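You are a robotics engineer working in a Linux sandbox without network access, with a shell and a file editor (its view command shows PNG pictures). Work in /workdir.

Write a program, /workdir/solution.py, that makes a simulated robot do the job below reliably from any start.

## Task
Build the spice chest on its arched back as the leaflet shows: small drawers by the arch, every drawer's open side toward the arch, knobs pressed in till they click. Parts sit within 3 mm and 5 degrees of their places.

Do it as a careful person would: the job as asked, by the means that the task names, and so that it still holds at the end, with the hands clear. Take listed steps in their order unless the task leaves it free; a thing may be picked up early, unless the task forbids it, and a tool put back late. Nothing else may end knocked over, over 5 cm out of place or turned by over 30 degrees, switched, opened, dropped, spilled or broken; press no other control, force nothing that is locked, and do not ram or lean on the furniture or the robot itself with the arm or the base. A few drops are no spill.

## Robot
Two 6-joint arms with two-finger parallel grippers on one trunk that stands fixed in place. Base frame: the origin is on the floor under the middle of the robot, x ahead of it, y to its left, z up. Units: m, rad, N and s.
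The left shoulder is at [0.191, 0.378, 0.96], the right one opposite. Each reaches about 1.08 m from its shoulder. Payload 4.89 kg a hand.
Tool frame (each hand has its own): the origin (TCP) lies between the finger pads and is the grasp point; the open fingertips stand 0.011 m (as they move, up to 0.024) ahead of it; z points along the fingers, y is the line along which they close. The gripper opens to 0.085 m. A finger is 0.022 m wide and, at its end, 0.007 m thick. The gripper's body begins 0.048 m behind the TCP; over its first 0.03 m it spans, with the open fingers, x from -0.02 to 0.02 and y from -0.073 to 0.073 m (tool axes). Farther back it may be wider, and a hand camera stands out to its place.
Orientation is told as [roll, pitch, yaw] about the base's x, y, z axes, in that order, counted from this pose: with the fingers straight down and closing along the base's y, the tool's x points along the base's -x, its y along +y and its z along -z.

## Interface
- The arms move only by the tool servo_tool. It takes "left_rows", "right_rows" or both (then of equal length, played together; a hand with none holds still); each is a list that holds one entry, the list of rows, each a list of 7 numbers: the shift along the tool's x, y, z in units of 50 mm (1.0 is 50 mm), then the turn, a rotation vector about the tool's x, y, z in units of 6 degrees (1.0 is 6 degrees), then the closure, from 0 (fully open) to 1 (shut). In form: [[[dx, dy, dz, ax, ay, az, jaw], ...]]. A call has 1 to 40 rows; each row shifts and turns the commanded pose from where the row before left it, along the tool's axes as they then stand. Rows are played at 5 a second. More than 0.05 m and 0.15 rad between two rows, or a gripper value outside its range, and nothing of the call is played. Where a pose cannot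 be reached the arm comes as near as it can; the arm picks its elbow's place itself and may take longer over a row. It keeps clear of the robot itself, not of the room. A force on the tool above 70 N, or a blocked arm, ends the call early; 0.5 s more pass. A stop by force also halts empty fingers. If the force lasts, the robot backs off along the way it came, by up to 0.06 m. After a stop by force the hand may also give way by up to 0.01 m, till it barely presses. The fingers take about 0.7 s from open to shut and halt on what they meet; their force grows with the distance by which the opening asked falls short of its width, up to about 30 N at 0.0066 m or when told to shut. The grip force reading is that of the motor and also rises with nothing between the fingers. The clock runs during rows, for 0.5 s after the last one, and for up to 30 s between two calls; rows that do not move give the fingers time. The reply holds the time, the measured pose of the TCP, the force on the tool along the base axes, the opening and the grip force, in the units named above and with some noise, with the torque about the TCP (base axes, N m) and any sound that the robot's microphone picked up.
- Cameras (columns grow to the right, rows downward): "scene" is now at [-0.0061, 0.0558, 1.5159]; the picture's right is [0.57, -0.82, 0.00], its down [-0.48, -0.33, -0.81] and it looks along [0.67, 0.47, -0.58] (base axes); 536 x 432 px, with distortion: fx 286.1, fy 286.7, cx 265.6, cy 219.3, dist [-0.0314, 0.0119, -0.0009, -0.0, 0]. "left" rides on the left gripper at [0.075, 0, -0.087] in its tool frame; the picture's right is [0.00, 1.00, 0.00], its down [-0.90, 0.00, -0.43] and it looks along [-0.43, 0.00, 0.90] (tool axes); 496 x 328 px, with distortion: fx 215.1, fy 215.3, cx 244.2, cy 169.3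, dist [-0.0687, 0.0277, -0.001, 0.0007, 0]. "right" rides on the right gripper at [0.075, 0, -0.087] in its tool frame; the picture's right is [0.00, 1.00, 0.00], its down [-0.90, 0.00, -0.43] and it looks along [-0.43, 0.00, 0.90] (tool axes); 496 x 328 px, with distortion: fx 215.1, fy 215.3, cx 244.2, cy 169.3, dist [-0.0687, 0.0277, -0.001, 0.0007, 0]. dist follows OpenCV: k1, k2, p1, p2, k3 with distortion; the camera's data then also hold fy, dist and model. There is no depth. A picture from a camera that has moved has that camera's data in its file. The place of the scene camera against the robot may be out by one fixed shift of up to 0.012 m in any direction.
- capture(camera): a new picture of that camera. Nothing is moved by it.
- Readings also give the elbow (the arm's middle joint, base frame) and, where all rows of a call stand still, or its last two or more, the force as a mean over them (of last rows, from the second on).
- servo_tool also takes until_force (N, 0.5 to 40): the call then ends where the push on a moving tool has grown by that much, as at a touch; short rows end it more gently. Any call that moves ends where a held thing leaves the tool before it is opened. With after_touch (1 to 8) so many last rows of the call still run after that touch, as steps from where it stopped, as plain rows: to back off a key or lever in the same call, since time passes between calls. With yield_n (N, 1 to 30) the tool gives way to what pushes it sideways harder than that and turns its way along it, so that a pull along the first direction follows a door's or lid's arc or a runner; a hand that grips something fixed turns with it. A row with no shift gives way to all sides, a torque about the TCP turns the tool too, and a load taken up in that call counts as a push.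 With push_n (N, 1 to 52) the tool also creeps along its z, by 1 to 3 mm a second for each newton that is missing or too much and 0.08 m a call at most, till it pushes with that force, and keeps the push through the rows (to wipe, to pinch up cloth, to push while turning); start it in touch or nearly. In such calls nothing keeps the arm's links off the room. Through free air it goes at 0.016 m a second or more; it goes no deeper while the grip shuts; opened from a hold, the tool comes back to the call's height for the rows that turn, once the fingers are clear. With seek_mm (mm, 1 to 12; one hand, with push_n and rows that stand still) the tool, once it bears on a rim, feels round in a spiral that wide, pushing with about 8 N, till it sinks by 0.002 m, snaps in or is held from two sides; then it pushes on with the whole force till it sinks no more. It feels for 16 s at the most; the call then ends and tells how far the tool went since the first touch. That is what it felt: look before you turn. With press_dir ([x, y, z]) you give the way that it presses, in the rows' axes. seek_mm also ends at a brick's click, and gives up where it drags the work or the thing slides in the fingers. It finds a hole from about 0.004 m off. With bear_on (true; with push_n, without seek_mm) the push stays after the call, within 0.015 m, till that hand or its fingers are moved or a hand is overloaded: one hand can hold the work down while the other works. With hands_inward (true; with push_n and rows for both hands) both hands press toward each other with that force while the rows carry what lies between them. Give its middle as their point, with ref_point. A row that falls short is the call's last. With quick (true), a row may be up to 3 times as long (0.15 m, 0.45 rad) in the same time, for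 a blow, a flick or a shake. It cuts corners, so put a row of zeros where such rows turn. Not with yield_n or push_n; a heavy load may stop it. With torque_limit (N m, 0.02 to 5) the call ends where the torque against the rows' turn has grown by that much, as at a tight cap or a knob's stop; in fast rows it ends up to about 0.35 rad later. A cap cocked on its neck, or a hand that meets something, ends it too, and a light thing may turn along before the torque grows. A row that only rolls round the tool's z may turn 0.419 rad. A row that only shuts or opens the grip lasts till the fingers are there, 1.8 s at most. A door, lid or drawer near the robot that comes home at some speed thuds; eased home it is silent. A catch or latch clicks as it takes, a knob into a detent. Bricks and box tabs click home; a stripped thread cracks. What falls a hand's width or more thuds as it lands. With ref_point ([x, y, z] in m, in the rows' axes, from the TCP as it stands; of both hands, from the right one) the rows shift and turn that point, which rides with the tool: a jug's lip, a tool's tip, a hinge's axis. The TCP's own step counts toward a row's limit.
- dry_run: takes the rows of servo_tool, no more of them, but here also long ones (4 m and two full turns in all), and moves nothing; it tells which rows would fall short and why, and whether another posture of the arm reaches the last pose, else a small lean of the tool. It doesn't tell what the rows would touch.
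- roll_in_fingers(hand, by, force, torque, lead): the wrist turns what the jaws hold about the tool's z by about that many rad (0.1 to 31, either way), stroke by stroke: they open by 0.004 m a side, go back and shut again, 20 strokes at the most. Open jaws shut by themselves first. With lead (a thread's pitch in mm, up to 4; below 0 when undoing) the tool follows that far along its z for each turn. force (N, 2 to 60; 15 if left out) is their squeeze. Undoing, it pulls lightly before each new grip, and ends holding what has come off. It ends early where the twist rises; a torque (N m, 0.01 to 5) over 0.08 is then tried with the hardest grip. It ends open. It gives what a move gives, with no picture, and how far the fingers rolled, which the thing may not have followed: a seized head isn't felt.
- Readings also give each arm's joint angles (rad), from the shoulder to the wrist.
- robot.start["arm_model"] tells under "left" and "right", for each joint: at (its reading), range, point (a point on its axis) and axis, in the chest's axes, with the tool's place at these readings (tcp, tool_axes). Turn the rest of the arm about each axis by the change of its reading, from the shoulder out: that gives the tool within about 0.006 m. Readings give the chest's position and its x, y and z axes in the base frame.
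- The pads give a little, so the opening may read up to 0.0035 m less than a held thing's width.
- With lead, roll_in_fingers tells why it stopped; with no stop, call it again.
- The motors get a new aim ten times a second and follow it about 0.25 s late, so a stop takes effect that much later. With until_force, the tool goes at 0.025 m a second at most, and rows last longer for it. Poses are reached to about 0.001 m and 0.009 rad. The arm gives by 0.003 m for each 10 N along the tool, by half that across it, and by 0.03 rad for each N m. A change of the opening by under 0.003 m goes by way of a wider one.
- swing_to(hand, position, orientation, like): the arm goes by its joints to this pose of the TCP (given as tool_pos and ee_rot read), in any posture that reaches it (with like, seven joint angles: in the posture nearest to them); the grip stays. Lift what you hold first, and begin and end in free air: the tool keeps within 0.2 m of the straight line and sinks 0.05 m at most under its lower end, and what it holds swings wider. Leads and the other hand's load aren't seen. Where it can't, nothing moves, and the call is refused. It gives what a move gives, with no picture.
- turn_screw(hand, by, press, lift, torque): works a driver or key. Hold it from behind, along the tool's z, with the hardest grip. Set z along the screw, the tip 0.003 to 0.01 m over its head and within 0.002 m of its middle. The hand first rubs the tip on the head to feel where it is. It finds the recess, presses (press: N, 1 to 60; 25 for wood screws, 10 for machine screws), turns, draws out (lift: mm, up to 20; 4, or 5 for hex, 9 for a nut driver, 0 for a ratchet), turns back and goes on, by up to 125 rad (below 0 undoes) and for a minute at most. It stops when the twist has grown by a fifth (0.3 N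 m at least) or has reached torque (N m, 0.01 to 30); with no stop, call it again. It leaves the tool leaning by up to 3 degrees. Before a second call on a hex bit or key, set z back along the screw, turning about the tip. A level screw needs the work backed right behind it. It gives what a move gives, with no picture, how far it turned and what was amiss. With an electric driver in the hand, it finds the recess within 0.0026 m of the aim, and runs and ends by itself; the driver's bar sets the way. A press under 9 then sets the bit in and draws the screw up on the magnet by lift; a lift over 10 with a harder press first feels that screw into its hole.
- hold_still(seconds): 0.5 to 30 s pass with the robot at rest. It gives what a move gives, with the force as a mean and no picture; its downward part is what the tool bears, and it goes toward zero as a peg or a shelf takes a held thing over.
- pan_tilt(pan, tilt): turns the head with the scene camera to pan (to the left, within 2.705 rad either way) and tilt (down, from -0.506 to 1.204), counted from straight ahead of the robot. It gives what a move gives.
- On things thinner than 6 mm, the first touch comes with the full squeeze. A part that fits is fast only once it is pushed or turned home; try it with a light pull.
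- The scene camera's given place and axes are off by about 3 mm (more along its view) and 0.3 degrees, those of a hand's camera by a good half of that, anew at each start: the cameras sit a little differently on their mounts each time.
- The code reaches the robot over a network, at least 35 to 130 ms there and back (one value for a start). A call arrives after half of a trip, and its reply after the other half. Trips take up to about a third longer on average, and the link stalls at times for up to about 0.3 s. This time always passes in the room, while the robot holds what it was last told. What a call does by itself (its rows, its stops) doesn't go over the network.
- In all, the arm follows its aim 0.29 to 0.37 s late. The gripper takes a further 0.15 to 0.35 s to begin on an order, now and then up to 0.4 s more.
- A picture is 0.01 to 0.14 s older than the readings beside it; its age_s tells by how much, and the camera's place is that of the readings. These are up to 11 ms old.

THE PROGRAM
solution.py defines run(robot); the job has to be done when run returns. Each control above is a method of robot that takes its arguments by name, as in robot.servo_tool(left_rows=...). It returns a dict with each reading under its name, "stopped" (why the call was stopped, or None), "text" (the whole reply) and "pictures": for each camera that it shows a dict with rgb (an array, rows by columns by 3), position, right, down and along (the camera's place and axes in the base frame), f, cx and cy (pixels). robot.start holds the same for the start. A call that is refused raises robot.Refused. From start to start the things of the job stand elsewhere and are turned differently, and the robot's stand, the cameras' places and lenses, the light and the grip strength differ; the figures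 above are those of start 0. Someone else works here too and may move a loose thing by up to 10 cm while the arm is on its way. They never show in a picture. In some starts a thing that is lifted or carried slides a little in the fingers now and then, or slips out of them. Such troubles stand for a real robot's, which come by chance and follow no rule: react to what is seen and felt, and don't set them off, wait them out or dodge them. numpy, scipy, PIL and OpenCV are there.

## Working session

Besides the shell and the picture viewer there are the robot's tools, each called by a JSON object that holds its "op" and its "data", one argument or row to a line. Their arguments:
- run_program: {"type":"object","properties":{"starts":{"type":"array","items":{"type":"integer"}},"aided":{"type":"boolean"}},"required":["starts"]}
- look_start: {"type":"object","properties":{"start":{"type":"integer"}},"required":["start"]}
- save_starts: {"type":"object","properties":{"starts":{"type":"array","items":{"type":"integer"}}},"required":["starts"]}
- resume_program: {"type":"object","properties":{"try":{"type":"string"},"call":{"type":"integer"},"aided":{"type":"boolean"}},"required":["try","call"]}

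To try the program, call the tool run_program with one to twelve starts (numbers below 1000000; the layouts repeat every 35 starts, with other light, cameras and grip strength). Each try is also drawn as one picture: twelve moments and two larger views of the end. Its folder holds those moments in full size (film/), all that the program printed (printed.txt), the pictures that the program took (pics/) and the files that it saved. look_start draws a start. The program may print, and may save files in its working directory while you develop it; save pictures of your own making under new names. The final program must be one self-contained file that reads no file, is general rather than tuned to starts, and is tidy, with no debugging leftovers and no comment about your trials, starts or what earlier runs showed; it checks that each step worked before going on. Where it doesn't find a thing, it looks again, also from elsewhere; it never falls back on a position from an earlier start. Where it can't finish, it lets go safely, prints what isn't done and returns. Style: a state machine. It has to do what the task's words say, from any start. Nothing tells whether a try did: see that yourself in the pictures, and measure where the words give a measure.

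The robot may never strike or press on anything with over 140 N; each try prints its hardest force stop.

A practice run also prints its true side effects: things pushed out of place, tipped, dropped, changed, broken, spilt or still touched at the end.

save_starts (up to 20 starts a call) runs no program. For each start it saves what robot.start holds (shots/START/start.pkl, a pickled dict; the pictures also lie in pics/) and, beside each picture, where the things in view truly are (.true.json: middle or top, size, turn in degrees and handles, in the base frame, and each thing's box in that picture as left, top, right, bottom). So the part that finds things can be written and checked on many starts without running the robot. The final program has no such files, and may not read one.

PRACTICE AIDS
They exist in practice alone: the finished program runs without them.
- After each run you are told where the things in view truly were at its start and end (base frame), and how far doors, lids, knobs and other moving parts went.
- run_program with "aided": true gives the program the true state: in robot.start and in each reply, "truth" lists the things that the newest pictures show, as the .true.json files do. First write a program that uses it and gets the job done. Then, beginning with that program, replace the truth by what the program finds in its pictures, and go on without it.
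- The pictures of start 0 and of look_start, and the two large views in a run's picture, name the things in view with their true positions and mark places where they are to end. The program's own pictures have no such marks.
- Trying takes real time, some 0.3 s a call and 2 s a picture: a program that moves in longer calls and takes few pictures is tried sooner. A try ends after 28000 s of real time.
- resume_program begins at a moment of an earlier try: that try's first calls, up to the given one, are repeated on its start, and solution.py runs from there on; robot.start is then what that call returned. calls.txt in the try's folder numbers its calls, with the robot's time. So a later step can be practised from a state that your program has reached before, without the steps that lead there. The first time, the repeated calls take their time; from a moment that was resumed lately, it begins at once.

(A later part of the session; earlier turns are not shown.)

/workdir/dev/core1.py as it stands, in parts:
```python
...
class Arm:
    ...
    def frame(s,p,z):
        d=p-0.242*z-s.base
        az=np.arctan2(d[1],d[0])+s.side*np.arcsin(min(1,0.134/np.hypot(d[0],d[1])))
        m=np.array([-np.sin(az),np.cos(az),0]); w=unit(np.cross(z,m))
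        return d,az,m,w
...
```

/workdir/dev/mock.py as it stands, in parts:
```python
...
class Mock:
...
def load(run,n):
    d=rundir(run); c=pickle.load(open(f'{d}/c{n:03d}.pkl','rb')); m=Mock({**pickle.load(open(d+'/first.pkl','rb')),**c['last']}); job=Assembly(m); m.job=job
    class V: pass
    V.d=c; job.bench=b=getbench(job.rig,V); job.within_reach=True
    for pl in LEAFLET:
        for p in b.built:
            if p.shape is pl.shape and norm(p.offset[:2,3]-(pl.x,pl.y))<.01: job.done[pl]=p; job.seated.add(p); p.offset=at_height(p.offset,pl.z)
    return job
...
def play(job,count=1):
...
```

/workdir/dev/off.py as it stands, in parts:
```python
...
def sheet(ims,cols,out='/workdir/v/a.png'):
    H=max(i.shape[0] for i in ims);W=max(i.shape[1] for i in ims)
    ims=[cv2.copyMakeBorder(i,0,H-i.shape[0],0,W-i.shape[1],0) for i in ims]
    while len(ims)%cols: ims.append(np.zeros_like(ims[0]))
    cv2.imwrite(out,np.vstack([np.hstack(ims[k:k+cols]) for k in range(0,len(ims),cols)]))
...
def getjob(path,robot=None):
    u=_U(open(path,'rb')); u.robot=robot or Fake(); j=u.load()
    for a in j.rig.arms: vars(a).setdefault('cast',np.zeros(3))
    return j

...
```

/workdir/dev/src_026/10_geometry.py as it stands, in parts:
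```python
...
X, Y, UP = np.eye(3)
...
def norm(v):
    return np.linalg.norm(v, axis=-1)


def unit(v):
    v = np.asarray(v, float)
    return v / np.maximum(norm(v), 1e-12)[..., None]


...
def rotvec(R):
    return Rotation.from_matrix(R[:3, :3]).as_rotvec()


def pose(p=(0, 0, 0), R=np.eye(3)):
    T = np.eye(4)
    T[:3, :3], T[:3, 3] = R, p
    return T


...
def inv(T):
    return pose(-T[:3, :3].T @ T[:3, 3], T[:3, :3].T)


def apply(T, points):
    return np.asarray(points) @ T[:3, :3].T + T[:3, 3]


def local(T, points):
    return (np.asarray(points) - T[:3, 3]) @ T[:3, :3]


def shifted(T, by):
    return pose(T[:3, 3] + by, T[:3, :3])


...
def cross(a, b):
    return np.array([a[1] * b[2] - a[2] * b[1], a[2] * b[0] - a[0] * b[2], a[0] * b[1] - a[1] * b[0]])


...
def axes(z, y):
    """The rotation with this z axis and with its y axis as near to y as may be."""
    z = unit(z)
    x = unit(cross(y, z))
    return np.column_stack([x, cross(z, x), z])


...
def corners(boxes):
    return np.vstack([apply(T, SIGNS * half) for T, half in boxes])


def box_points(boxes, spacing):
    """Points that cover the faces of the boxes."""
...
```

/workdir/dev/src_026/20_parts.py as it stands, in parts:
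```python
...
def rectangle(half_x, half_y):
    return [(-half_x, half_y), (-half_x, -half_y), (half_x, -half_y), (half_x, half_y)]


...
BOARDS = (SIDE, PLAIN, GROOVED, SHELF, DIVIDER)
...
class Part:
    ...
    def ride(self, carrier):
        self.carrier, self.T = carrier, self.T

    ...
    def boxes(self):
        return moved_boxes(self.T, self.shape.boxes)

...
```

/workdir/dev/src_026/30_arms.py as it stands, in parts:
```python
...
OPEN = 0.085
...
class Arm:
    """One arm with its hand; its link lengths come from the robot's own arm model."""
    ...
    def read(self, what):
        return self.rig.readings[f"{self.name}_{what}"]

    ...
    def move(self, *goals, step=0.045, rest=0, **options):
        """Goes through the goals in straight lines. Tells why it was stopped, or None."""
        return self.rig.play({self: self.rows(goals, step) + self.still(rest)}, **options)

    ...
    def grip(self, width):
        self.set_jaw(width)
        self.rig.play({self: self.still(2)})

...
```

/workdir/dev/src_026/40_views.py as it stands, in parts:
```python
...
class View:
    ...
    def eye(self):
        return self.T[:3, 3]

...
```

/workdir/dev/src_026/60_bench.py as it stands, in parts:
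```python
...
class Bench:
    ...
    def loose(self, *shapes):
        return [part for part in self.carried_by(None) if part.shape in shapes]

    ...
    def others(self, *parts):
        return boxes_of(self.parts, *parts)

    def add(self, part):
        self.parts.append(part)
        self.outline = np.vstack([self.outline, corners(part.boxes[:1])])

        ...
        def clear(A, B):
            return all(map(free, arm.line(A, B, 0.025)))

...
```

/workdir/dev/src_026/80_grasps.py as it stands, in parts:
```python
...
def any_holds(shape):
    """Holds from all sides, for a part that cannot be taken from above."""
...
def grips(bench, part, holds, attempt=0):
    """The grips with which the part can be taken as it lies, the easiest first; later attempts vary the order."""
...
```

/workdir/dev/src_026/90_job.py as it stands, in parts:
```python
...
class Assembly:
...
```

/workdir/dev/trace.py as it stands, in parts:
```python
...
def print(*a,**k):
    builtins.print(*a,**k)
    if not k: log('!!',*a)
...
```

View /workdir/v/a.png

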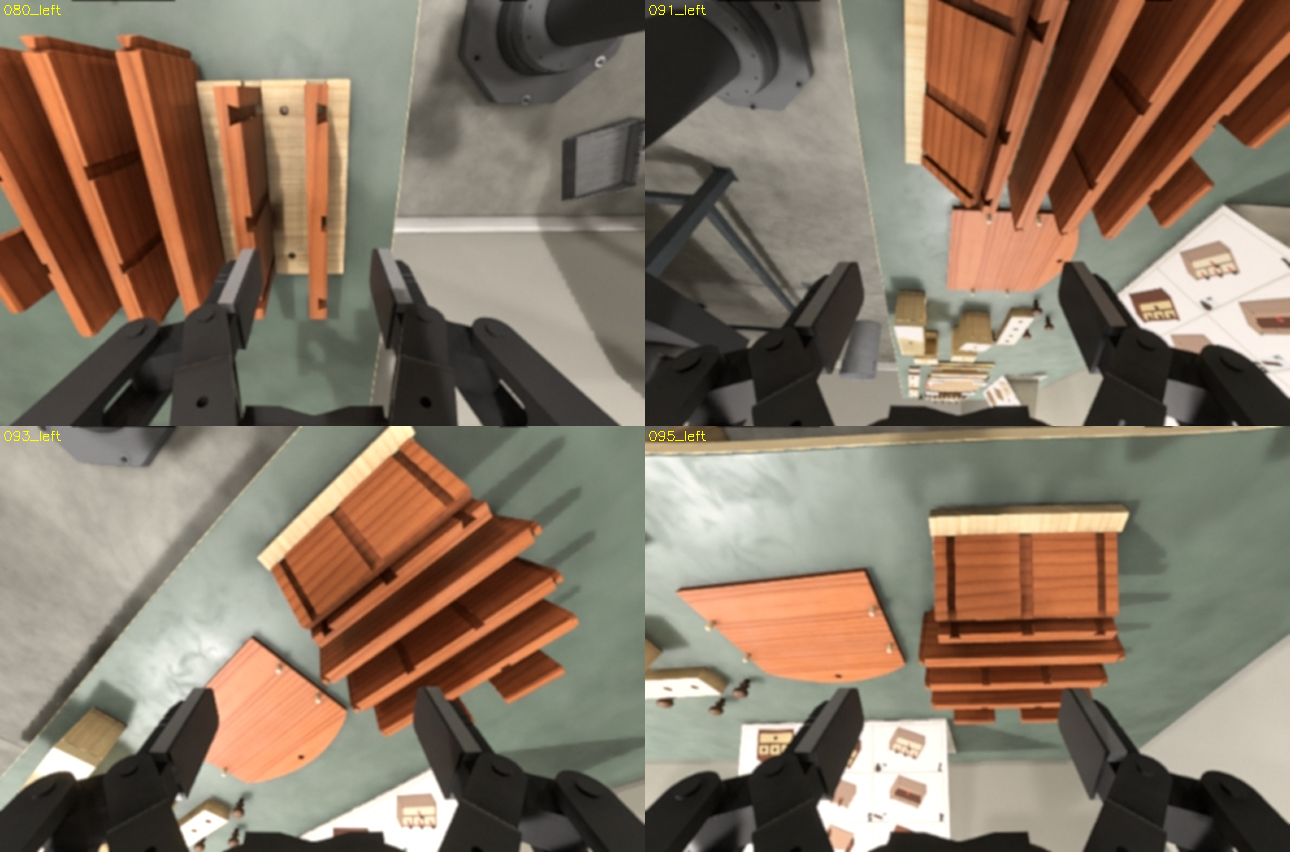

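```bash
cd /workdir && cat dev/off.py dev/mock.py dev/whole.py dev/mc.py; which gcc cc g++ clang; python3 -c "import numba" 
```

```text
"""offline helpers: load program modules and saved views"""
import glob,pickle,time,sys,os
os.environ['OPENBLAS_NUM_THREADS']='1'
for f in sorted(glob.glob('/workdir/dev/src/*.py')): exec(compile(open(f).read(),f,'exec'))
np.set_printoptions(precision=2,suppress=True,linewidth=170)
def log(*a): print(*a)
class Fake:
    Refused=Exception
def rundir(run): return glob.glob(f'/workdir/runs/*{run}')[-1]
def open_run(run):
    r=Fake(); r.start=pickle.load(open(rundir(run)+'/first.pkl','rb')); rig=Rig(r); rig.dir=rundir(run)
    f=rig.dir+'/cast.pkl'
    if not os.path.exists(f):
        import re
        L=open(rig.dir+'/log.txt').read(); m=re.search(r'>> calibrate.*?>> survey.*?#(\d+) capture',L,re.S); c=[np.zeros(3)]*2
        if m:
            ns=[int(n) for n in re.findall(r'#(\d+) capture',m.group(0))]; vs=[getview(rig,n,False) for n in ns[:-1]]; b=getbench(rig,getview(rig,ns[-1]))
            c=[colour_cast([v for v in vs if v.arm is a],b.back) for a in rig.arms]; rig.readings=r.start
        pickle.dump(c,open(f,'wb'))
    rig.left.cast,rig.right.cast=pickle.load(open(f,'rb')); rig.left.mount=rig.right.mount=np.eye(4)
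    return rig
def caps(rig): return [int(os.path.basename(f)[1:-4]) for f in sorted(glob.glob(rig.dir+'/c[0-9]*.pkl'))]
def getview(rig,n,mounts=True):
    d=pickle.load(open(f'{rig.dir}/c{n:03d}.pkl','rb')); p=d['picture']; p['rgb']=cv2.imread(f'{rig.dir}/c{n:03d}.png')[...,::-1].copy()
    rig.readings=d['last']
    if mounts: rig.left.mount,rig.right.mount=d['mounts']
    v=View(p,getattr(rig,d['camera'],None),rig.left.boxes()+rig.right.boxes()); v.d=d; v.n=n; return v
def overlay(v,parts,sc=2,blockers=(),crop=None,mask=True):
    im=cv2.resize(np.asarray(v.rgb).astype(np.uint8)[...,::-1],None,fx=sc,fy=sc,interpolation=cv2.INTER_CUBIC)
    if mask:
        cs,_=cv2.findContours(cv2.resize(v.free.astype(np.uint8),None,fx=sc,fy=sc,interpolation=0),cv2.RETR_LIST,1); cv2.drawContours(im,cs,-1,(255,0,255),1)
    for p in parts:
        P,uv,n,inw=visible_edges(p,v,boxes_of(parts,p)+list(blockers))
        if not len(P): continue
        o,c=find_edges(v,p.shape.material,uv,n,inw,1.5)
        for u,a,b in zip((uv+.5)*sc-.5,o,c): cv2.circle(im,tuple((u*16).round().astype(int)),12,(0,255,0) if abs(a)<.9 and b>.25 else (255,0,0),-1,cv2.LINE_AA,4)
    if crop is not None:
        c,r=crop; u=((v.project(np.asarray(c))+.5)*sc); im=cv2.getRectSubPix(im,(r,r),tuple(map(float,u)))
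    if v.arm: im=im[::-1,::-1].copy()
    cv2.putText(im,str(v.n),(3,14),0,.5,(0,255,255)); return im
def sheet(ims,cols,out='/workdir/v/a.png'):
    H=max(i.shape[0] for i in ims);W=max(i.shape[1] for i in ims)
    ims=[cv2.copyMakeBorder(i,0,H-i.shape[0],0,W-i.shape[1],0) for i in ims]
    while len(ims)%cols: ims.append(np.zeros_like(ims[0]))
    cv2.imwrite(out,np.vstack([np.hstack(ims[k:k+cols]) for k in range(0,len(ims),cols)]))
def show(T): return '(%.1f %.1f %.1f) yaw %.2f tilt %.2f'%(*(T[:3,3]*1e3),np.degrees(heading(T[:3,0])),np.degrees(angle_between(T[:3,2],UP)))
def dev6(A,B):
    D=inv(A)@B; return '[%.1f %.1f %.1f]mm [%.0f %.0f %.0f]mrad'%(*(D[:3,3]*1e3),*(rotvec(D)*1e3))
SH={s.name:s for s in BOARDS+DRAWERS+(BACK,BLOCK,KNOB)}
def getbench(rig,v):
    b=Bench(rig); st=v.d['state']; b.frame=st['frame']
    if isinstance(st['fixtures'],tuple): b.rack,b.outline,b.unseen=st['fixtures']
    b.parts=[Part(SH[n],T) for n,T,c in st['parts']]
    for p,(n,T,c) in zip(b.parts,st['parts']):
        if c: p.ride(b.back if c=='back' else getattr(rig,c))
    return b
class _U(pickle.Unpickler):
    def persistent_load(s,i): return s.robot if i[0]=='robot' else globals()[i[1]] if i[0]=='cls' else SH[i[1]]
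def getjob(path,robot=None):
    u=_U(open(path,'rb')); u.robot=robot or Fake(); j=u.load()
    for a in j.rig.arms: vars(a).setdefault('cast',np.zeros(3))
    return j

def wrap(angle): return (angle + np.pi) % (2 * np.pi) - np.pi
"""kinematic mock: runs the state machine from saved benches with perfect perception"""
exec(open('/workdir/dev/off.py').read())
import traceback,builtins
class Mock:
    class Refused(Exception): pass
    def __init__(s,start): s.start=start; s.r=dict(start); s.n=0
    def servo_tool(s,until_force=None,**k):
        s.n+=1; r=dict(s.r); r['stopped']=None; r['heard']='snap'
        for arm in s.job.rig.arms:
            rows=k.get(arm.name+'_rows')
            if not rows: continue
            T=arm.T
            for row in rows[0]:
                assert norm(np.array(row[:3]))<=1.0001 and norm(np.array(row[3:6]))*ROW_TURN<=.15,row
                T=T@pose(np.array(row[:3])*ROW_SHIFT,turn(np.array(row[3:6])*ROW_TURN))
            g=s.job.held if s.job.held and s.job.held.arm is arm else s.job.grip
            if until_force and s.job.held and s.job.seat is not None and s.state=='slide_home':
                T=shifted(T,UP*max(0,s.job.home[2,3]-(T@g.part.offset)[2,3]))
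            r[arm.name+'_tool_pos']=T[:3,3]; r[arm.name+'_ee_rot']=Rotation.from_matrix(T[:3,:3]@FINGERS_DOWN).as_euler('xyz')
            r[arm.name+'_gripper_width']=g.hold.width if rows[0][-1][6]==1 and g and g.arm is arm else OPEN*(1-rows[0][-1][6])
        s.r=r; return r
Rig.view=lambda s,arm=None:None
Assembly.last_look=lambda s,v:None
Assembly.measure=lambda s,v:None
def orient(p,*a): p.evidence[0]=9999; return False
fit_chest=find_chest=lambda *a,**k:Support(1,100)
def stands_proud(b,part,place,v): part.offset=at_height(part.offset,place.z); return 0
def survey(s):
    for p in s.lost: p.T=s.goal; s.bench.parts.append(p)
    s.lost=[]; return s.choose
Assembly.survey=survey
def load(run,n):
    d=rundir(run); c=pickle.load(open(f'{d}/c{n:03d}.pkl','rb')); m=Mock({**pickle.load(open(d+'/first.pkl','rb')),**c['last']}); job=Assembly(m); m.job=job
    class V: pass
    V.d=c; job.bench=b=getbench(job.rig,V); job.within_reach=True
    for pl in LEAFLET:
        for p in b.built:
            if p.shape is pl.shape and norm(p.offset[:2,3]-(pl.x,pl.y))<.01: job.done[pl]=p; job.seated.add(p); p.offset=at_height(p.offset,pl.z)
    return job
def checks(run):
    """capture numbers just after each part was built"""
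    L=open(rundir(run)+'/log.txt').read().split('\n')
    return [int(L[i+1].split()[0][1:]) for i,l in enumerate(L) if l.startswith('>> check')]
def play(job,count=1):
    k=len(job.done); st=job.choose; seq=[]
    steps=0
    while len(job.done)<k+count and steps<40*count and st:
        steps+=1
        if os.environ.get('V'): builtins.print(st.__name__,job.place and job.place.shape.name,'%.0f'%time.process_time(),flush=True)
        job.rig.robot.state=st.__name__
        if st.__name__ in('hand_over','set_down','draw_near'): seq.append(st.__name__)
        try: st=st()
        except Trouble as t: seq.append(f'!{st.__name__}:{t}'); break
    return seq
RUNS=['018_start%d'%s for s in(1,2,5,15,17,19)]
"""whole.py N runs...: mock builds from the first choose of each run; N>0 moves the back at random N times"""
exec(open('/workdir/dev/mock.py').read())
def one(a):
    run,k=a; f=sorted(glob.glob(run+'/s*_choose.job'))[0]; m=Mock(pickle.load(open(run+'/first.pkl','rb'))); job=getjob(f,m); m.job=job; m.r.update(job.rig.readings); vars(job).setdefault('seated',set()); job.within_reach=False; job.bench.parts=[p for p in job.bench.parts if p.shape is not KNOB or local(job.bench.frame,p.p)[1]<0]
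    b=job.bench; rng=np.random.default_rng(k); T0=b.back.T; t0=time.time()
    for _ in range(200*(k>0)):
        b.back.T=spun(shifted(T0,direction(rng.uniform(0,7))*rng.uniform(.03,.1)),rng.uniform(-.3,.3))
        if clearance(b.back.boxes,b.others(b.back)+b.rack)>.005 and b.on_table(corners(b.back.boxes),-.04): break
        b.back.T=T0
    T0=b.back.T; n=11+len(b.loose(KNOB)); seq=play(job,n)
    return f"{run[5:]} {k} {'ok' if len(job.done)==n else 'FAIL %d'%len(job.done)} {((b.back.p-T0[:3,3])[:2]*1e3).round()} {seq} {time.time()-t0:.0f}s"
if __name__=='__main__':
    import multiprocessing as mp
    N=int(sys.argv[1])
    for r in mp.Pool(2).imap(one,[(r,k) for r in sys.argv[2:] if glob.glob(r+'/s*_choose.job') for k in (range(1,N+1) or [0])]): print(r,flush=True)
exec(open('/workdir/dev/mock.py').read())
kind,N=sys.argv[1],int(sys.argv[2]); res=Counter(); t0=time.time()
ims=[]
def top(b,part,i):
    im=np.full((180,180,3),255,np.uint8); k=1200 if part.shape is KNOB else 600
    for bx,col in [(x,(0,0,0)) for x in b.others(part)+b.surroundings()]+[(part.boxes[0],(0,0,255))]:
        P=(90-(corners([bx])-part.p)[:,1::-1]*k).astype(np.int32); cv2.polylines(im,[cv2.convexHull(P)],True,col)
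    cv2.circle(im,tuple((90-part.T[1::-1,2]*.009*k).astype(int).tolist()),3,(0,0,255)); cv2.putText(im,str(i),(3,14),0,.5,(255,0,0)); cv2.rectangle(im,(0,0),(179,179),(0,200,0)); return im
def rot(rng): return turn(UP*rng.uniform(0,7))
for i in ([int(a) for a in sys.argv[3:]] or range(N)):
    rng=np.random.default_rng(i); run=RUNS[i%6]; cs=checks(run)
    k={'knob':rng.integers(11,15),'block':rng.integers(11,15),'head':rng.integers(11,15),'drawer':rng.integers(7,11),'board':rng.integers(1,7)}[kind]
    job=load(run,cs[k-1]); b=job.bench; sh=job.place.shape; ps=b.loose(sh)
    if not ps: continue
    part=ps[0]
    keep=b.loose; b.loose=lambda *s:[p for p in keep(*s) if p.shape is not sh or p is part]
    o=part.p.copy()
    for _ in range(3000):
        t=rng.uniform(-.1,1 if kind!='head' else .2); p=o*(1-t)+b.back.p*t+rng.normal(size=3)*.03
        if kind=='block' and b.loose(BLOCK): p=b.loose(BLOCK)[0].p+rng.normal(size=3)*.05
        if sh is KNOB: T=pose((*p[:2],b.z),rot(rng))@(UPTURNED_KNOB if kind=='head' else LYING_KNOB)
        else:
            R=rot(rng)@(turn(X*QUARTER) if kind=='board' else [turn(X*QUARTER),turn(-X*QUARTER),turn(X*np.pi),turn(Y*QUARTER)][rng.integers(4 if sh is SMALL else 3)])
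            T=pose((*p[:2],b.z+np.abs(R[2])@sh.half),R)
        part.T=T; c=clearance(part.boxes,b.others(part)+b.rack)
        if kind=='board':
            while clearance(part.boxes,b.others(part)+b.rack)<0: part.T=shifted(part.T,UP*MM)
            if c>0 or hidden(part.p,[part.p-UP*.02],b.others(part)+b.rack)[0]: break
        elif c>0 and (kind!='block' or c<.003 or not b.loose(BLOCK)): break
    b.outline=np.vstack([b.outline,corners(part.boxes)]); s0=show(part.T); t1=time.time(); im=top(b,part,i)
    seq=play(job); res[' '.join(s[:40] for s in seq)]+=1
    if seq and seq[-1][0]=='!' or time.time()-t1>10: print(i,run,k,sh.name[:8],s0,seq,'%.0fs'%(time.time()-t1)); ims.append(im)
if ims: sheet(ims,8,f'/tmp/{kind}.png')
print(res,time.time()-t0)which: no gcc in (/usr/local/sbin:/usr/local/bin:/usr/sbin:/usr/bin:/sbin:/bin)
which: no cc in (/usr/local/sbin:/usr/local/bin:/usr/sbin:/usr/bin:/sbin:/bin)
which: no g++ in (/usr/local/sbin:/usr/local/bin:/usr/sbin:/usr/bin:/sbin:/bin)
which: no clang in (/usr/local/sbin:/usr/local/bin:/usr/sbin:/usr/bin:/sbin:/bin)
Traceback (most recent call last):
  File "<string>", line 1, in <module>
    import numba
ModuleNotFoundError: No module named 'numba'
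```

```bash
cd /workdir && grep -n "grasped" -B14 runs/025_start41/log.txt | grep -E "capture|grasped" | head -20; cat dev/see.py
```

```text
67-  #42 capture right
76-  #44 capture left
81:   grasped side left cost 0.00 (654.9 211.7 781.0) yaw 90.22 tilt 0.18 w 0.012 [-0.2 -0.1 0.0]mm [0 1 -1]mrad sup 0.93 117
119-  #72 capture left
120-  #73 capture right
126-  #75 capture left
131:   grasped side left cost 0.00 (700.6 211.7 781.1) yaw 89.82 tilt 0.17 w 0.012 [-0.2 -0.4 0.1]mm [0 0 -2]mrad sup 0.88 117
161-  #97 capture left
162-  #98 capture right
168-  #100 capture left
172:   grasped plain dovetailed board left cost 0.00 (745.8 211.5 780.8) yaw 90.01 tilt 0.13 w 0.012 [-0.5 -0.2 -0.2]mm [0 0 3]mrad sup 0.92 132
206-  #126 capture left
207-  #127 capture right
213-  #129 capture left
217:   grasped grooved dovetailed board left cost 0.00 (790.6 211.4 780.8) yaw 90.18 tilt 0.29 w 0.0122 [-0.6 -0.3 -0.0]mm [0 0 3]mrad sup 0.91 140
250-  #153 capture left
251-  #154 capture right
257-  #156 capture left
263:   grasped shelf left cost 0.00 (834.1 212.3 781.0) yaw -89.82 tilt 0.29 w 0.0103 [-0.1 -0.1 -0.0]mm [-0 0 2]mrad sup 0.89 139
295-  #181 capture left
# see.py run scale cols n1 n2 ... : overlay believed parts (state at next capture if n ends with +)
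exec(open('/workdir/dev/off.py').read())
rig=open_run(sys.argv[1]); sc=float(sys.argv[2]); ims=[]; ns=caps(rig)
for a in sys.argv[4:]:
    n=int(a.rstrip('-')); v=getview(rig,n); b=getbench(rig,v)
    ims.append(overlay(v,[] if a.endswith('-') else b.parts,sc=sc,mask=not a.endswith('-')))
sheet(ims,int(sys.argv[3]))
```

```bash
cd /workdir && python3 dev/see.py 025_start41 1.4 2 129- 156-
```

```text
(no output)
```

View /workdir/v/a.png

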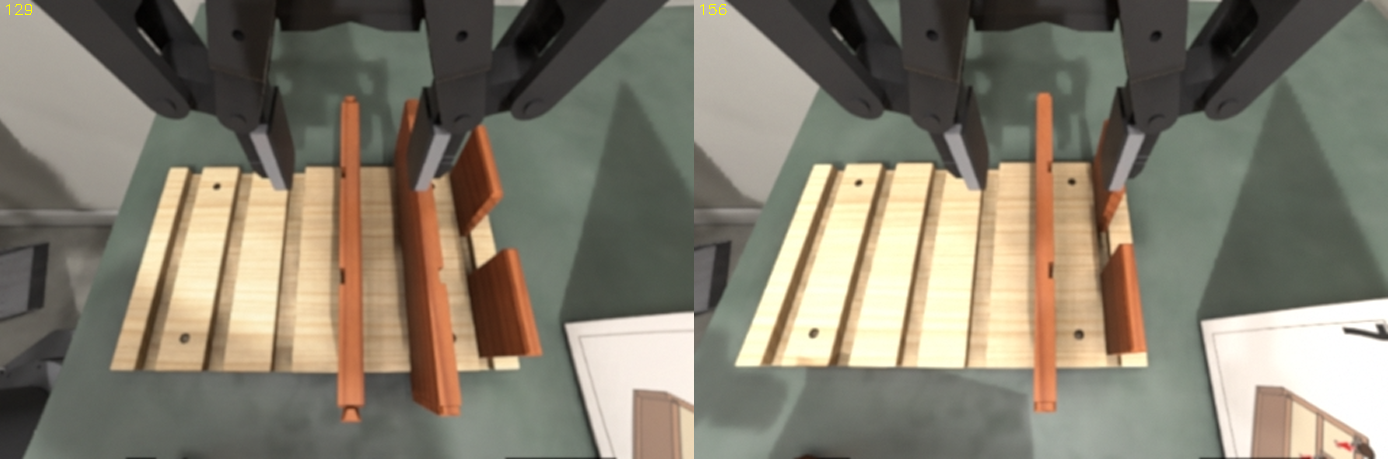

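```bash
cd /workdir && cat > dev/phys.py <<'EOF'
"""my own rough rigid-body model (one moving box among fixed boxes), for offline tests of the planner"""
def true_boxes(b,part):
    bx=b.others(part)
    F=b.rack[0][0]
    bx.append((F@pose((0,0,-.004)),np.array([.1345,.075,.01])))
    xs=np.arange(6)*.045-.1125; w=[.007]*4+[.006,.005]
    e=[-.1345]+[v for x,h in zip(xs,w) for v in(x-h,x+h)]+[.1345]
    for a,c in zip(e[::2],e[1::2]): bx.append((F@pose(((a+c)/2,0,0)),np.array([(c-a)/2,.075,.016])))
    bx.append((F@pose((.11,0,-.05)),np.array([.3,1.5,.05])))
    return bx
def sdf(P,T,h):
    q=(P-T[...,:3,3]); q=np.einsum('...k,...ka->...a',q,T[...,:3,:3]); d=np.abs(q)-h; k=d.argmax(-1)
    return d.max(-1),k,np.sign(np.take_along_axis(q,k[...,None],-1)[...,0])
class World:
    def __init__(s,boxes,shape,centre):
        s.T=np.array([x[0] for x in boxes]); s.h=np.array([x[1] for x in boxes]); s.shape=shape; s.c=.002
        s.o=np.array([centre[0]-.35,centre[1]-.4,.72]); s.n=np.array([350,400,64]); s.g=np.full(s.n,-1,np.int8)
        for grow in(.0018,0):
          for i,(T,h) in enumerate(boxes):
            C=corners([(T,h+.003)]); lo=np.clip(((C.min(0)-s.o)/s.c).astype(int),0,s.n-1); hi=np.clip(((C.max(0)-s.o)/s.c).astype(int)+1,0,s.n-1)
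            sl=tuple(slice(a,b) for a,b in zip(lo,hi)); P=(np.moveaxis(np.mgrid[sl],0,-1)+.5)*s.c+s.o
            if P.size: s.g[sl][(np.abs(local(T,P))-h).max(-1)<grow]=i
        s.P=box_points([(np.eye(4),shape.half)],.007); a=2*shape.half; s.I=(a@a-a*a)/12
    def run(s,Ts,v,w,secs=1.6,finger=None,mu=.5,dt=.0005):
        p=np.array([T[:3,3] for T in Ts]); R=np.array([T[:3,:3] for T in Ts]); v=np.array(v,float); w=np.array(w,float); N=len(p)
        for it in range(int(secs/dt)):
            r=s.P@R.transpose(0,2,1); Q=r+p[:,None]
            c=np.clip(((Q-s.o)/s.c).astype(int),0,s.n-1); g=s.g[c[...,0],c[...,1],c[...,2]]
            i,j=np.nonzero(g>=0); g=g[i,j]; T=s.T[g]; h=s.h[g]; vo=np.zeros((len(i),3))
            if finger:
                FT,fh,fv=finger(it*dt); a,b=np.nonzero((np.abs(local(FT,Q))<fh).all(-1))
                i=np.r_[i,a]; j=np.r_[j,b]; T=np.concatenate([T,np.tile(FT,(len(a),1,1))]); h=np.vstack([h,np.tile(fh,(len(a),1))]); vo=np.vstack([vo,np.tile(fv,(len(a),1))])
            d,k,sg=sdf(Q[i,j],T,h); m=d<0; n=(T[np.arange(len(k)),:3,k]*sg[:,None])[m]; i,j,d=i[m],j[m],d[m]; rr=r[i,j]
            u=v[i]+np.cross(w[i],rr)-vo[m]; un=(u*n).sum(1); ut=u-un[:,None]*n; cnt=np.maximum(np.bincount(i,minlength=N),2)[i]
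            fn=np.maximum(0,-2e5*d-450*un)/cnt; sp=norm(ut)+1e-9
            f=fn[:,None]*n-ut*(np.minimum(mu*fn,600*sp/cnt)/sp)[:,None]
            F=np.zeros((N,3)); M=np.zeros((N,3)); np.add.at(F,i,f); np.add.at(M,i,np.cross(rr,f))
            v+=dt*(F-9.81*UP); w+=dt*np.einsum('nab,nb->na',R,np.einsum('nba,nb->na',R,M)/s.I)
            go=((norm(v)+.05*norm(w)>.012)|bool(finger and fv.any()))&(p[:,2]>.6)
            p+=dt*v*go[:,None]; R=Rotation.from_rotvec(w*dt*go[:,None]).as_matrix()@R
            if it%200==199 and not go.any() and not finger: break
        return [pose(a,b) for a,b in zip(p,R)]
EOF
cat > dev/drops.py <<'EOF'
"""drops.py runs...: resting poses of parts let fall along the mock's carry routes -> dev/drops/"""
exec(open('/workdir/dev/mock.py').read()); exec(open('/workdir/dev/phys.py').read())
class _P(pickle.Pickler):
    def persistent_id(s,o):
        if isinstance(o,Shape): return ('shape',o.name)
        if isinstance(o,Mock): return ('robot',)
        if isinstance(o,type) and globals().get(o.__name__) is o and o.__module__==__name__: return ('cls',o.__name__)
REC=[]
_path=Arm.path
def path(s,*a,**k):
    r=_path(s,*a,**k); job=s.rig.robot.job
    if job.held and job.held.arm is s and s.rig.robot.state in('pick','carry'): REC.extend((a@job.held.part.offset,b@job.held.part.offset) for a,b in zip(r,r[1:]))
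    return r
Arm.path=path
def one(run):
    f=sorted(glob.glob(run+'/s*_choose.job'))[0]; m=Mock(pickle.load(open(run+'/first.pkl','rb'))); job=getjob(f,m); m.job=job; m.r.update(job.rig.readings)
    st=job.choose; rng=np.random.default_rng(0); t0=time.time()
    while len(job.done)<11:
        m.state=name=st.__name__
        if name=='pick': REC.clear()
        try: st=st()
        except Trouble as t: return run,t
        if name=='carry':
            part=job.held.part; W=World(true_boxes(job.bench,part),part.shape,(REC[0][0][:3,3]+part.p)/2)
            idx=rng.integers(3,len(REC),6 if part.shape in BOARDS else 3); A=[REC[i][0] for i in idx]
            v=[(REC[i][1]-REC[i][0])[:3,3]*5*rng.uniform(.3,1) for i in idx]; w=[rotvec(REC[i][1]@inv(REC[i][0]))*5+rng.normal(size=3)*.5 for i in idx]
            job.drops=W.run(A,v,w); job.first=m.start
            with open(f'dev/drops/{run[5:]}_{len(job.done):02d}.job','wb') as f: _P(f).dump(job)
    return run,time.time()-t0
if __name__=='__main__':
    import multiprocessing as mp
    os.makedirs('dev/drops',exist_ok=True)
    for r in mp.Pool(2).imap(one,sys.argv[1:]): print(r,flush=True)
EOF
timeout 570 python3 dev/drops.py runs/025*
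```

```text
('runs/025_start35', 24.864038944244385)
('runs/025_start41', 19.64589214324951)
('runs/025_start43', 20.779938459396362)
('runs/025_start44', 19.925896167755127)
('runs/025_start46', 20.091579914093018)
('runs/025_start49', 21.826359272003174)
('runs/025_start51', 20.470848321914673)
('runs/025_start53', 20.162395000457764)
('runs/025_start56', 22.8408145904541)
('runs/025_start57', 18.888320446014404)
('runs/025_start58', 21.54226279258728)
('runs/025_start59', 21.62013339996338)
```

```bash
cd /workdir && cat > dev/ev_drops.py <<'EOF'
"""ev_drops.py glob [file:k ...]: mock recovery from the modelled drops"""
exec(open('/workdir/dev/mock.py').read()); exec(open('/workdir/dev/phys.py').read())
def picture(b,part,label,extra=()):
    ims=[]
    for az,el in((.5,.7),(1.5,.25)):
        im=np.full((150,200,3),255,np.uint8); d=b.frame[:3,:3]@np.array([np.cos(az)*np.cos(el),np.sin(az)*np.cos(el),-np.sin(el)]); C=pose(part.p,axes(d,-UP))
        U=np.moveaxis(np.mgrid[:150,:200][::-1],0,-1); O=apply(C,np.insert((U-(100,75))/560,2,-1,-1)); Z=np.full((150,200),9.)
        for (T,h),col in [(x,(200,200,200)) for x in true_boxes(b,part)]+[(part.boxes[0],(60,60,255))]+[(x,(255,120,60)) for x in extra]:
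            o=local(T,O); r=d@T[:3,:3]+1e-9; en=-o/r-h/abs(r); le=(-o/r+h/abs(r)).min(-1); t=en.max(-1); m=(t<le)&(t<Z); Z[m]=t[m]
            im[m]=np.outer(.35+.65*np.abs(unit([.3,.55,.9])@T[:3,:3])[en.argmax(-1)[m]],col)
        im[np.abs(cv2.Laplacian(Z,-1))>.004]//=2; ims.append(im)
    im=np.vstack(ims); cv2.putText(im,label,(3,12),0,.4,(255,0,0)); cv2.rectangle(im,(0,0),(199,299),(0,200,0)); return im
def setup(f,k):
    m=Mock({}); job=getjob(f,m); m.job=job; m.start=job.first; m.r={**job.first,**job.rig.readings}; b=job.bench
    for n,v in vars(Assembly(m)).items(): vars(job).setdefault(n,v)
    part,arm,_=job.held; job.held=job.grip=None; part.ride(None); part.T=job.drops[k]; m.state=''; arm.grip(OPEN); arm.move(shifted(arm.T,UP*.05))
    return job,b,part
if os.path.exists('/workdir/dev/mock_nudge.py'): exec(open('/workdir/dev/mock_nudge.py').read())
def one(a):
    f,k=a; job,b,part=setup(f,k); name=f"{f.split('start')[1][:-4]}:{k}"; t1=time.time()
    if part.p[2]<.7: return name,'floor',None,0
    b.outline=np.vstack([b.outline,corners(part.boxes)]); im=picture(b,part,name)
    n=len(job.done); cnt=len(b.loose(part.shape))
    try: seq=play(job,cnt)
    except Exception: seq=['!crash '+traceback.format_exc()[-300:]]
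    if len(job.done)<n+cnt and not(seq and seq[-1][0]=='!'): seq=seq[:4]+['!loop']
    return name,' '.join(seq),im,time.time()-t1
if __name__=='__main__':
    import multiprocessing as mp
    if ':' in sys.argv[1]: todo=[(glob.glob(f"dev/drops/*start{a.split(':')[0]}.job")[0],int(a.split(':')[1])) for a in sys.argv[1:]]
    else: todo=[(f,k) for f in sorted(glob.glob(f'dev/drops/*{sys.argv[1]}.job')) for k in range(6 if int(f[-6:-4])<7 else 3)]
    res=Counter(); ims=[]; bad={}; ts=[]
    for name,seq,im,t in mp.Pool(2).imap(one,todo):
        res[seq[:70]]+=1; ts.append(t)
        if '!' in seq: ims.append(im); bad.setdefault(seq[seq.index('!'):][:400 if 'crash' in seq else 28],[]).append(name)
    for k,v in res.most_common(): print(v,k)
    for k,v in bad.items(): print(k,'=>',' '.join(v))
    print('secs',np.percentile(ts,[50,90,100]))
    if ims: sheet(ims[:28],7)
EOF
timeout 579 python3 dev/ev_drops.py '[34]?_0[0-6]'
```

```text
131 
75 hand_over
10 set_down
10 !select:there is no way to grip the divider
8 !select:there is no way to grip the side
7 !select:there is no way to grip the grooved dovetailed board
6 !select:there is no way to grip the shelf
4 !select:there is no way to grip the plain dovetailed board
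1 hand_over set_down
!select:there is no way to g => 35_00:4 35_01:0 35_01:5 35_02:1 35_02:2 35_02:3 35_03:2 35_03:3 35_03:4 35_04:0 35_04:5 35_05:5 35_06:3 41_03:0 41_04:0 41_06:4 43_01:5 43_02:3 43_03:0 43_04:0 43_05:5 43_06:3 44_00:0 44_03:0 44_04:0 44_05:5 44_06:1 44_06:3 46_00:0 46_04:0 46_06:1 49_01:3 49_01:4 49_03:0 49_06:4
secs [1.03 1.97 4.78]
```

View /workdir/v/a.png

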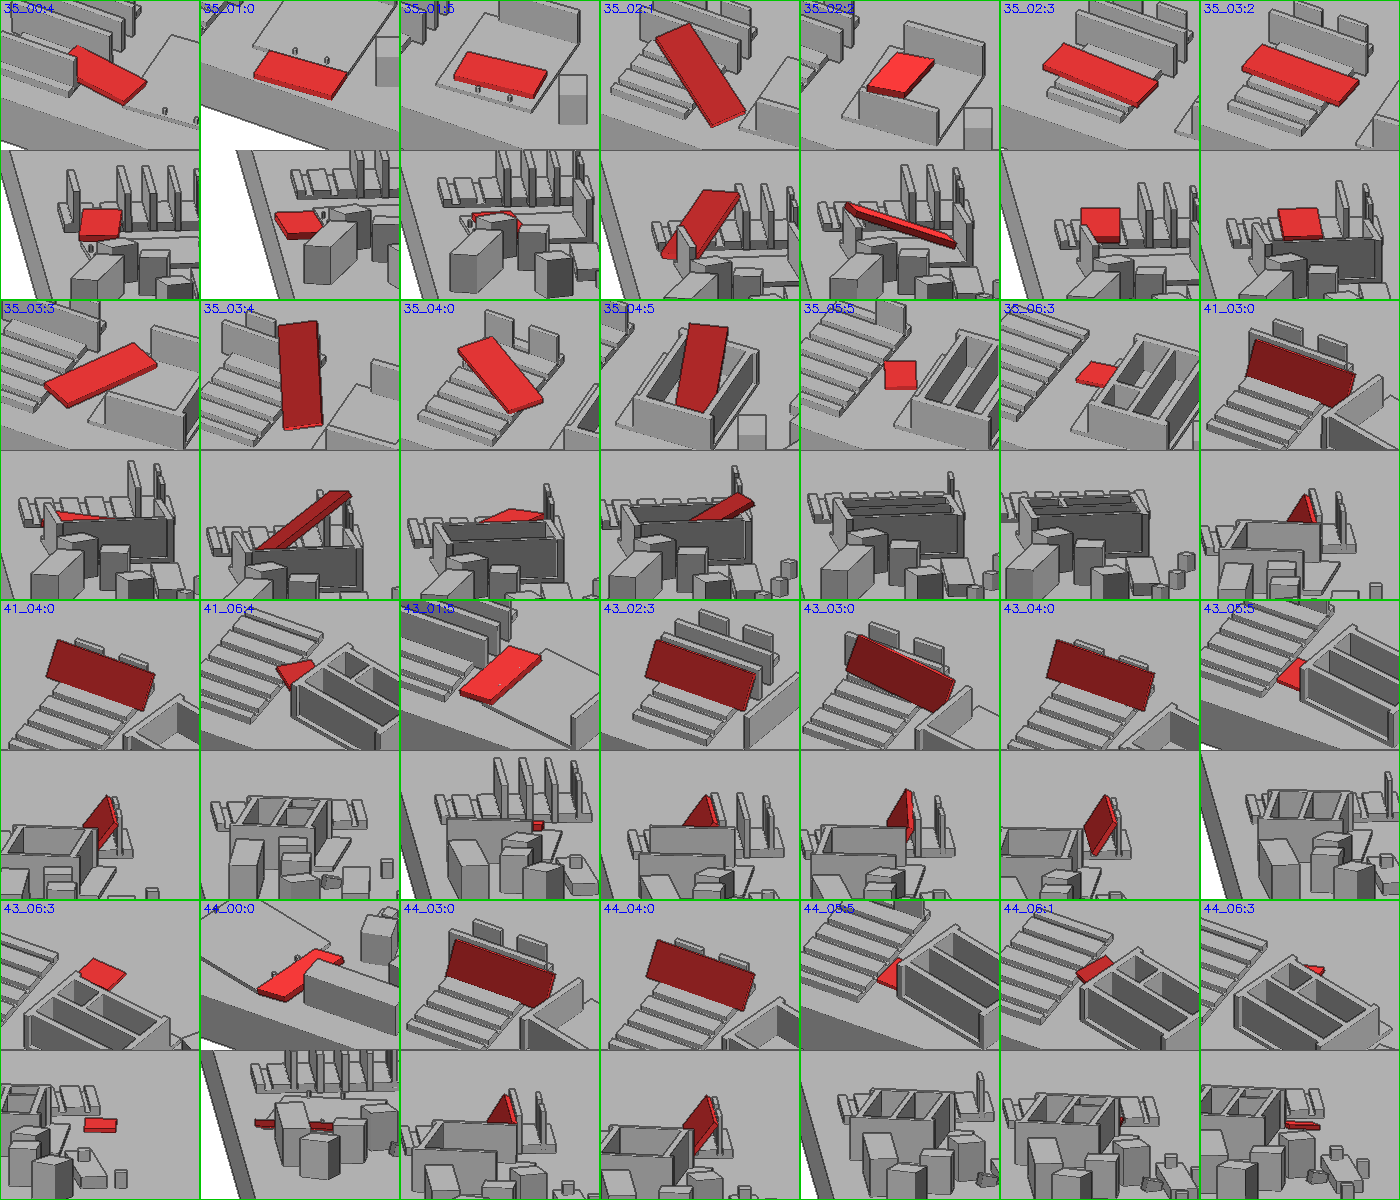

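```bash
cd /workdir && (timeout 400 python3 dev/ev_drops.py '5?_0[0-6]'; cp v/a.png v/b.png; timeout 170 python3 dev/ev_drops.py '_0[7-9]'; cp v/a.png v/c.png;)
```

```text
119 
98 hand_over
9 !select:there is no way to grip the divider
8 !select:there is no way to grip the side
6 floor
4 !select:there is no way to grip the shelf
4 !select:there is no way to grip the grooved dovetailed board
2 set_down
1 hand_over !select:there is no way to grip the side
1 !select:there is no way to grip the plain dovetailed board
!select:there is no way to g => 51_01:0 51_01:4 51_04:0 51_06:3 53_00:0 53_01:0 53_03:0 53_04:2 56_04:0 56_05:3 56_05:5 57_00:1 57_03:2 57_05:2 57_05:5 57_06:1 58_00:0 58_00:1 58_00:5 58_01:4 58_02:2 58_03:2 58_06:4 59_03:0 59_04:0 59_05:5 59_06:1
secs [1.06 2.14 4.39]
94 
8 hand_over
6 !select:there is no way to grip the small drawer
!select:there is no way to g => 43_09:1 46_09:1 51_09:1 53_07:0 56_09:1 58_07:0
secs [1.38 2.77 8.01]
```

View /workdir/v/b.png

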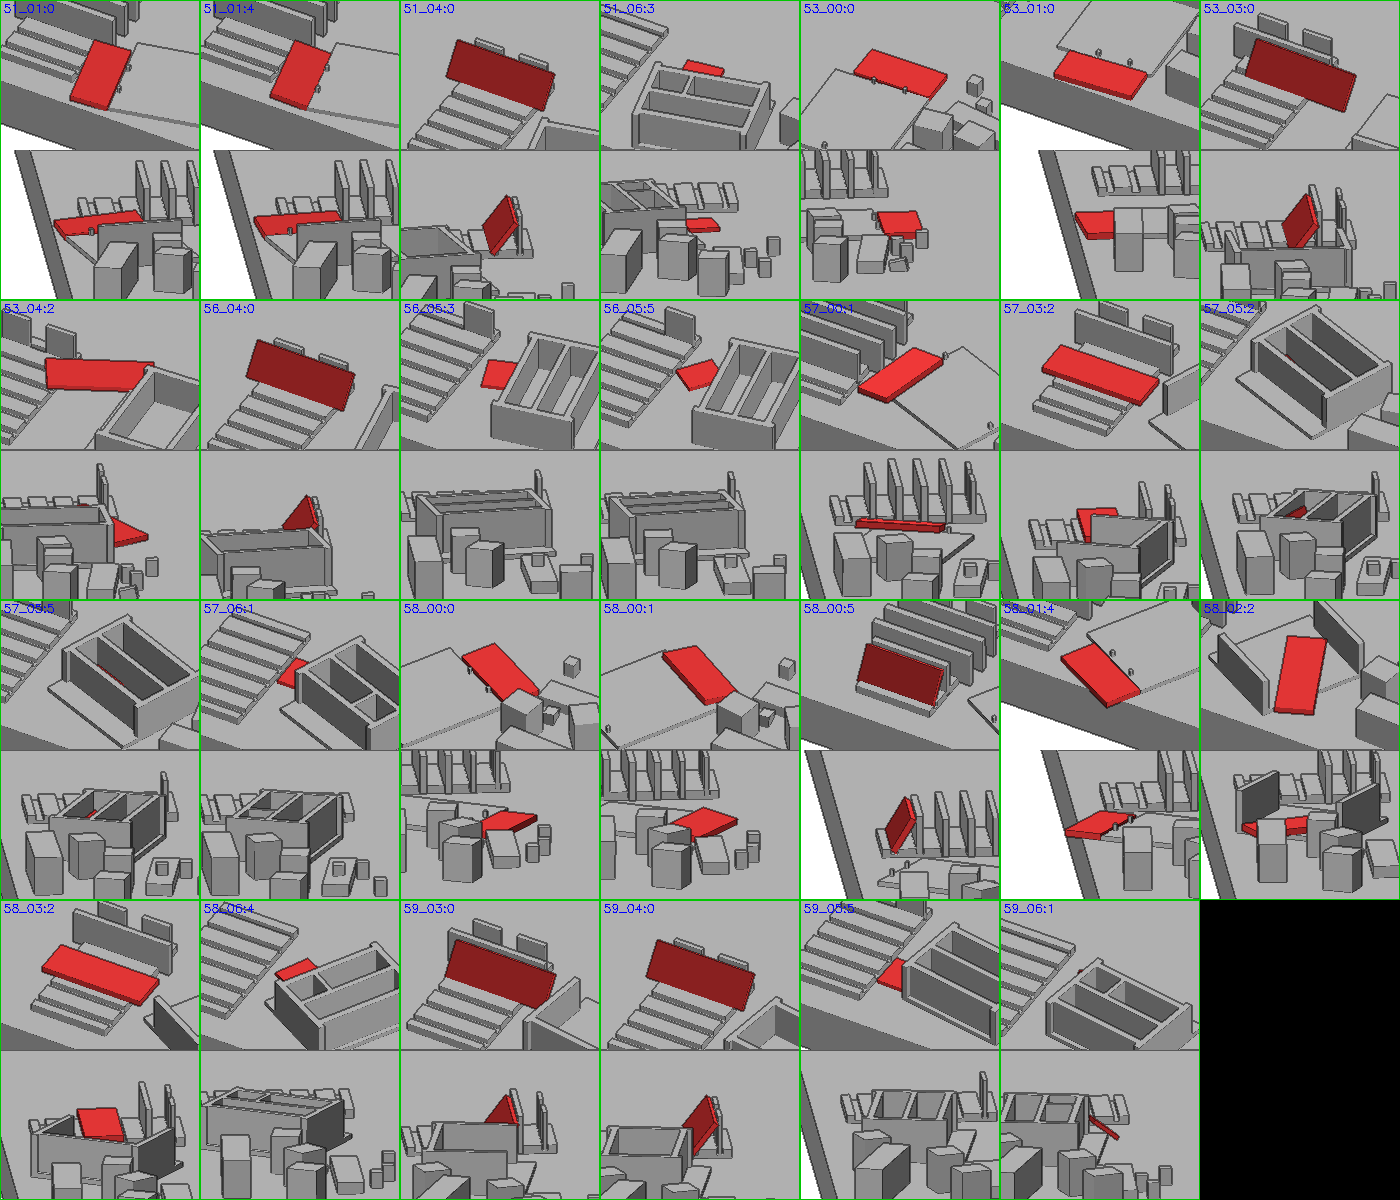

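```bash
cd /workdir && echo "35_00:4 35_01:0 35_01:5 35_02:1 35_02:2 35_02:3 35_03:2 35_03:3 35_03:4 35_04:0 35_04:5 35_05:5 35_06:3 41_03:0 41_04:0 41_06:4 43_01:5 43_02:3 43_03:0 43_04:0 43_05:5 43_06:3 44_00:0 44_03:0 44_04:0 44_05:5 44_06:1 44_06:3 46_00:0 46_04:0 46_06:1 49_01:3 49_01:4 49_03:0 49_06:4 51_01:0 51_01:4 51_04:0 51_06:3 53_00:0 53_01:0 53_03:0 53_04:2 56_04:0 56_05:3 56_05:5 57_00:1 57_03:2 57_05:2 57_05:5 57_06:1 58_00:0 58_00:1 58_00:5 58_01:4 58_02:2 58_03:2 58_06:4 59_03:0 59_04:0 59_05:5 59_06:1 43_09:1 46_09:1 51_09:1 53_07:0 56_09:1 58_07:0" > dev/bad.txt
cat > /tmp/q.py <<'EOF'
import sys
__name__='x'
exec(open('/workdir/dev/ev_drops.py').read())
def n(b,part): 
    g=list(grips(b,part,any_holds(part.shape))); return '%dL %dR'%(sum(x.arm.name=='left' for x in g),sum(x.arm.name=='right' for x in g))
for a in open('dev/bad.txt').read().split():
    job,b,part=setup(glob.glob(f"dev/drops/*start{a.split(':')[0]}.job")[0],int(a.split(':')[1]))
    o=[]
    for SLACK in (.018,.007): o.append(n(b,part))
    print(a,part.shape.name[:7],o,end=' | ')
EOF
python3 /tmp/q.py
```

```text
35_00:4 side ['34L 0R', '34L 0R'] | 35_01:0 side ['0L 0R', '0L 0R'] | 35_01:5 side ['24L 0R', '28L 0R'] | 35_02:1 plain d ['34L 0R', '38L 0R'] | 35_02:2 plain d ['76L 0R', '76L 0R'] | 35_02:3 plain d ['6L 0R', '6L 0R'] | 35_03:2 grooved ['6L 0R', '6L 0R'] | 35_03:3 grooved ['26L 0R', '28L 0R'] | 35_03:4 grooved ['54L 0R', '54L 0R'] | 35_04:0 shelf ['16L 0R', '20L 0R'] | 35_04:5 shelf ['16L 0R', '16L 0R'] | 35_05:5 divider ['2L 0R', '6L 0R'] | 35_06:3 divider ['20L 0R', '20L 0R'] | 41_03:0 grooved ['0L 0R', '0L 0R'] | 41_04:0 shelf ['0L 0R', '0L 0R'] | 41_06:4 divider ['12L 4R', '12L 4R'] | 43_01:5 side ['0L 0R', '0L 0R'] | 43_02:3 plain d ['0L 0R', '0L 0R'] | 43_03:0 grooved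 ['0L 0R', '0L 0R'] | 43_04:0 shelf ['0L 0R', '0L 0R'] | 43_05:5 divider ['4L 0R', '4L 0R'] | 43_06:3 divider ['2L 0R', '2L 0R'] | 44_00:0 side ['0L 0R', '0L 0R'] | 44_03:0 grooved ['0L 0R', '0L 0R'] | 44_04:0 shelf ['0L 0R', '0L 0R'] | 44_05:5 divider ['4L 4R', '4L 4R'] | 44_06:1 divider ['10L 6R', '14L 8R'] | 44_06:3 divider ['10L 0R', '10L 0R'] | 46_00:0 side ['0L 0R', '0L 0R'] | 46_04:0 shelf ['0L 0R', '0L 0R'] | 46_06:1 divider ['21L 0R', '21L 0R'] | 49_01:3 side ['0L 0R', '0L 0R'] | 49_01:4 side ['0L 0R', '0L 0R'] | 49_03:0 grooved ['0L 0R', '2L 2R'] | 49_06:4 divider ['0L 0R', '0L 0R'] | 51_01:0 side ['0L 0R', '0L 0R'] | 51_01:4 side ['0L 0R', '0L 0R'] | 51_04:0 shelf ['0L 0R', '0L 0R'] | 51_06:3 divider ['12L 8R', '12L 8R'] | 53_00:0 side ['0L 0R', '0L 0R'] | 53_01:0 side ['0L 0R', '0L 0R'] | 53_03:0 grooved ['0L 0R', '4L 4R'] | 53_04:2 shelf ['24L 0R', '24L 0R'] | 56_04:0 shelf ['0L 0R', '0L 0R'] | 56_05:3 divider ['12L 0R', '12L 0R'] | 56_05:5 divider ['0L 0R', '0L 0R'] | 57_00:1 side ['0L 0R', '0L 0R'] | 57_03:2 grooved ['0L 0R', '44L 4R'] | 57_05:2 divider ['0L 0R', '0L 0R'] | 57_05:5 divider ['0L 0R', '0L 0R'] | 57_06:1 divider ['6L 0R', '6L 0R'] | 58_00:0 side ['0L 0R', '0L 0R'] | 58_00:1 side ['0L 4R', '0L 4R'] | 58_00:5 side ['0L 0R', '0L 0R'] | 58_01:4 side ['0L 0R', '0L 0R'] | 58_02:2 plain d ['12L 6R', '12L 6R'] | 58_03:2 grooved ['0L 0R', '40L 8R'] | 58_06:4 divider ['12L 0R', '12L 0R'] | 59_03:0 grooved ['0L 0R', '0L 0R'] | 59_04:0 shelf ['0L 0R', '0L 0R'] | 59_05:5 divider ['4L 4R', '4L 4R'] | 59_06:1 divider ['12L 0R', '12L 0R'] | 43_09:1 small d ['0L 0R', '0L 0R'] | 46_09:1 small d ['0L 0R', '0L 0R'] | 51_09:1 small d ['0L 0R', '0L 0R'] | 53_07:0 small d ['0L 0R', '0L 0R'] | 56_09:1 small d ['0L 0R', '0L 0R'] | 58_07:0 small d ['0L 0R', '0L 0R'] |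 
```

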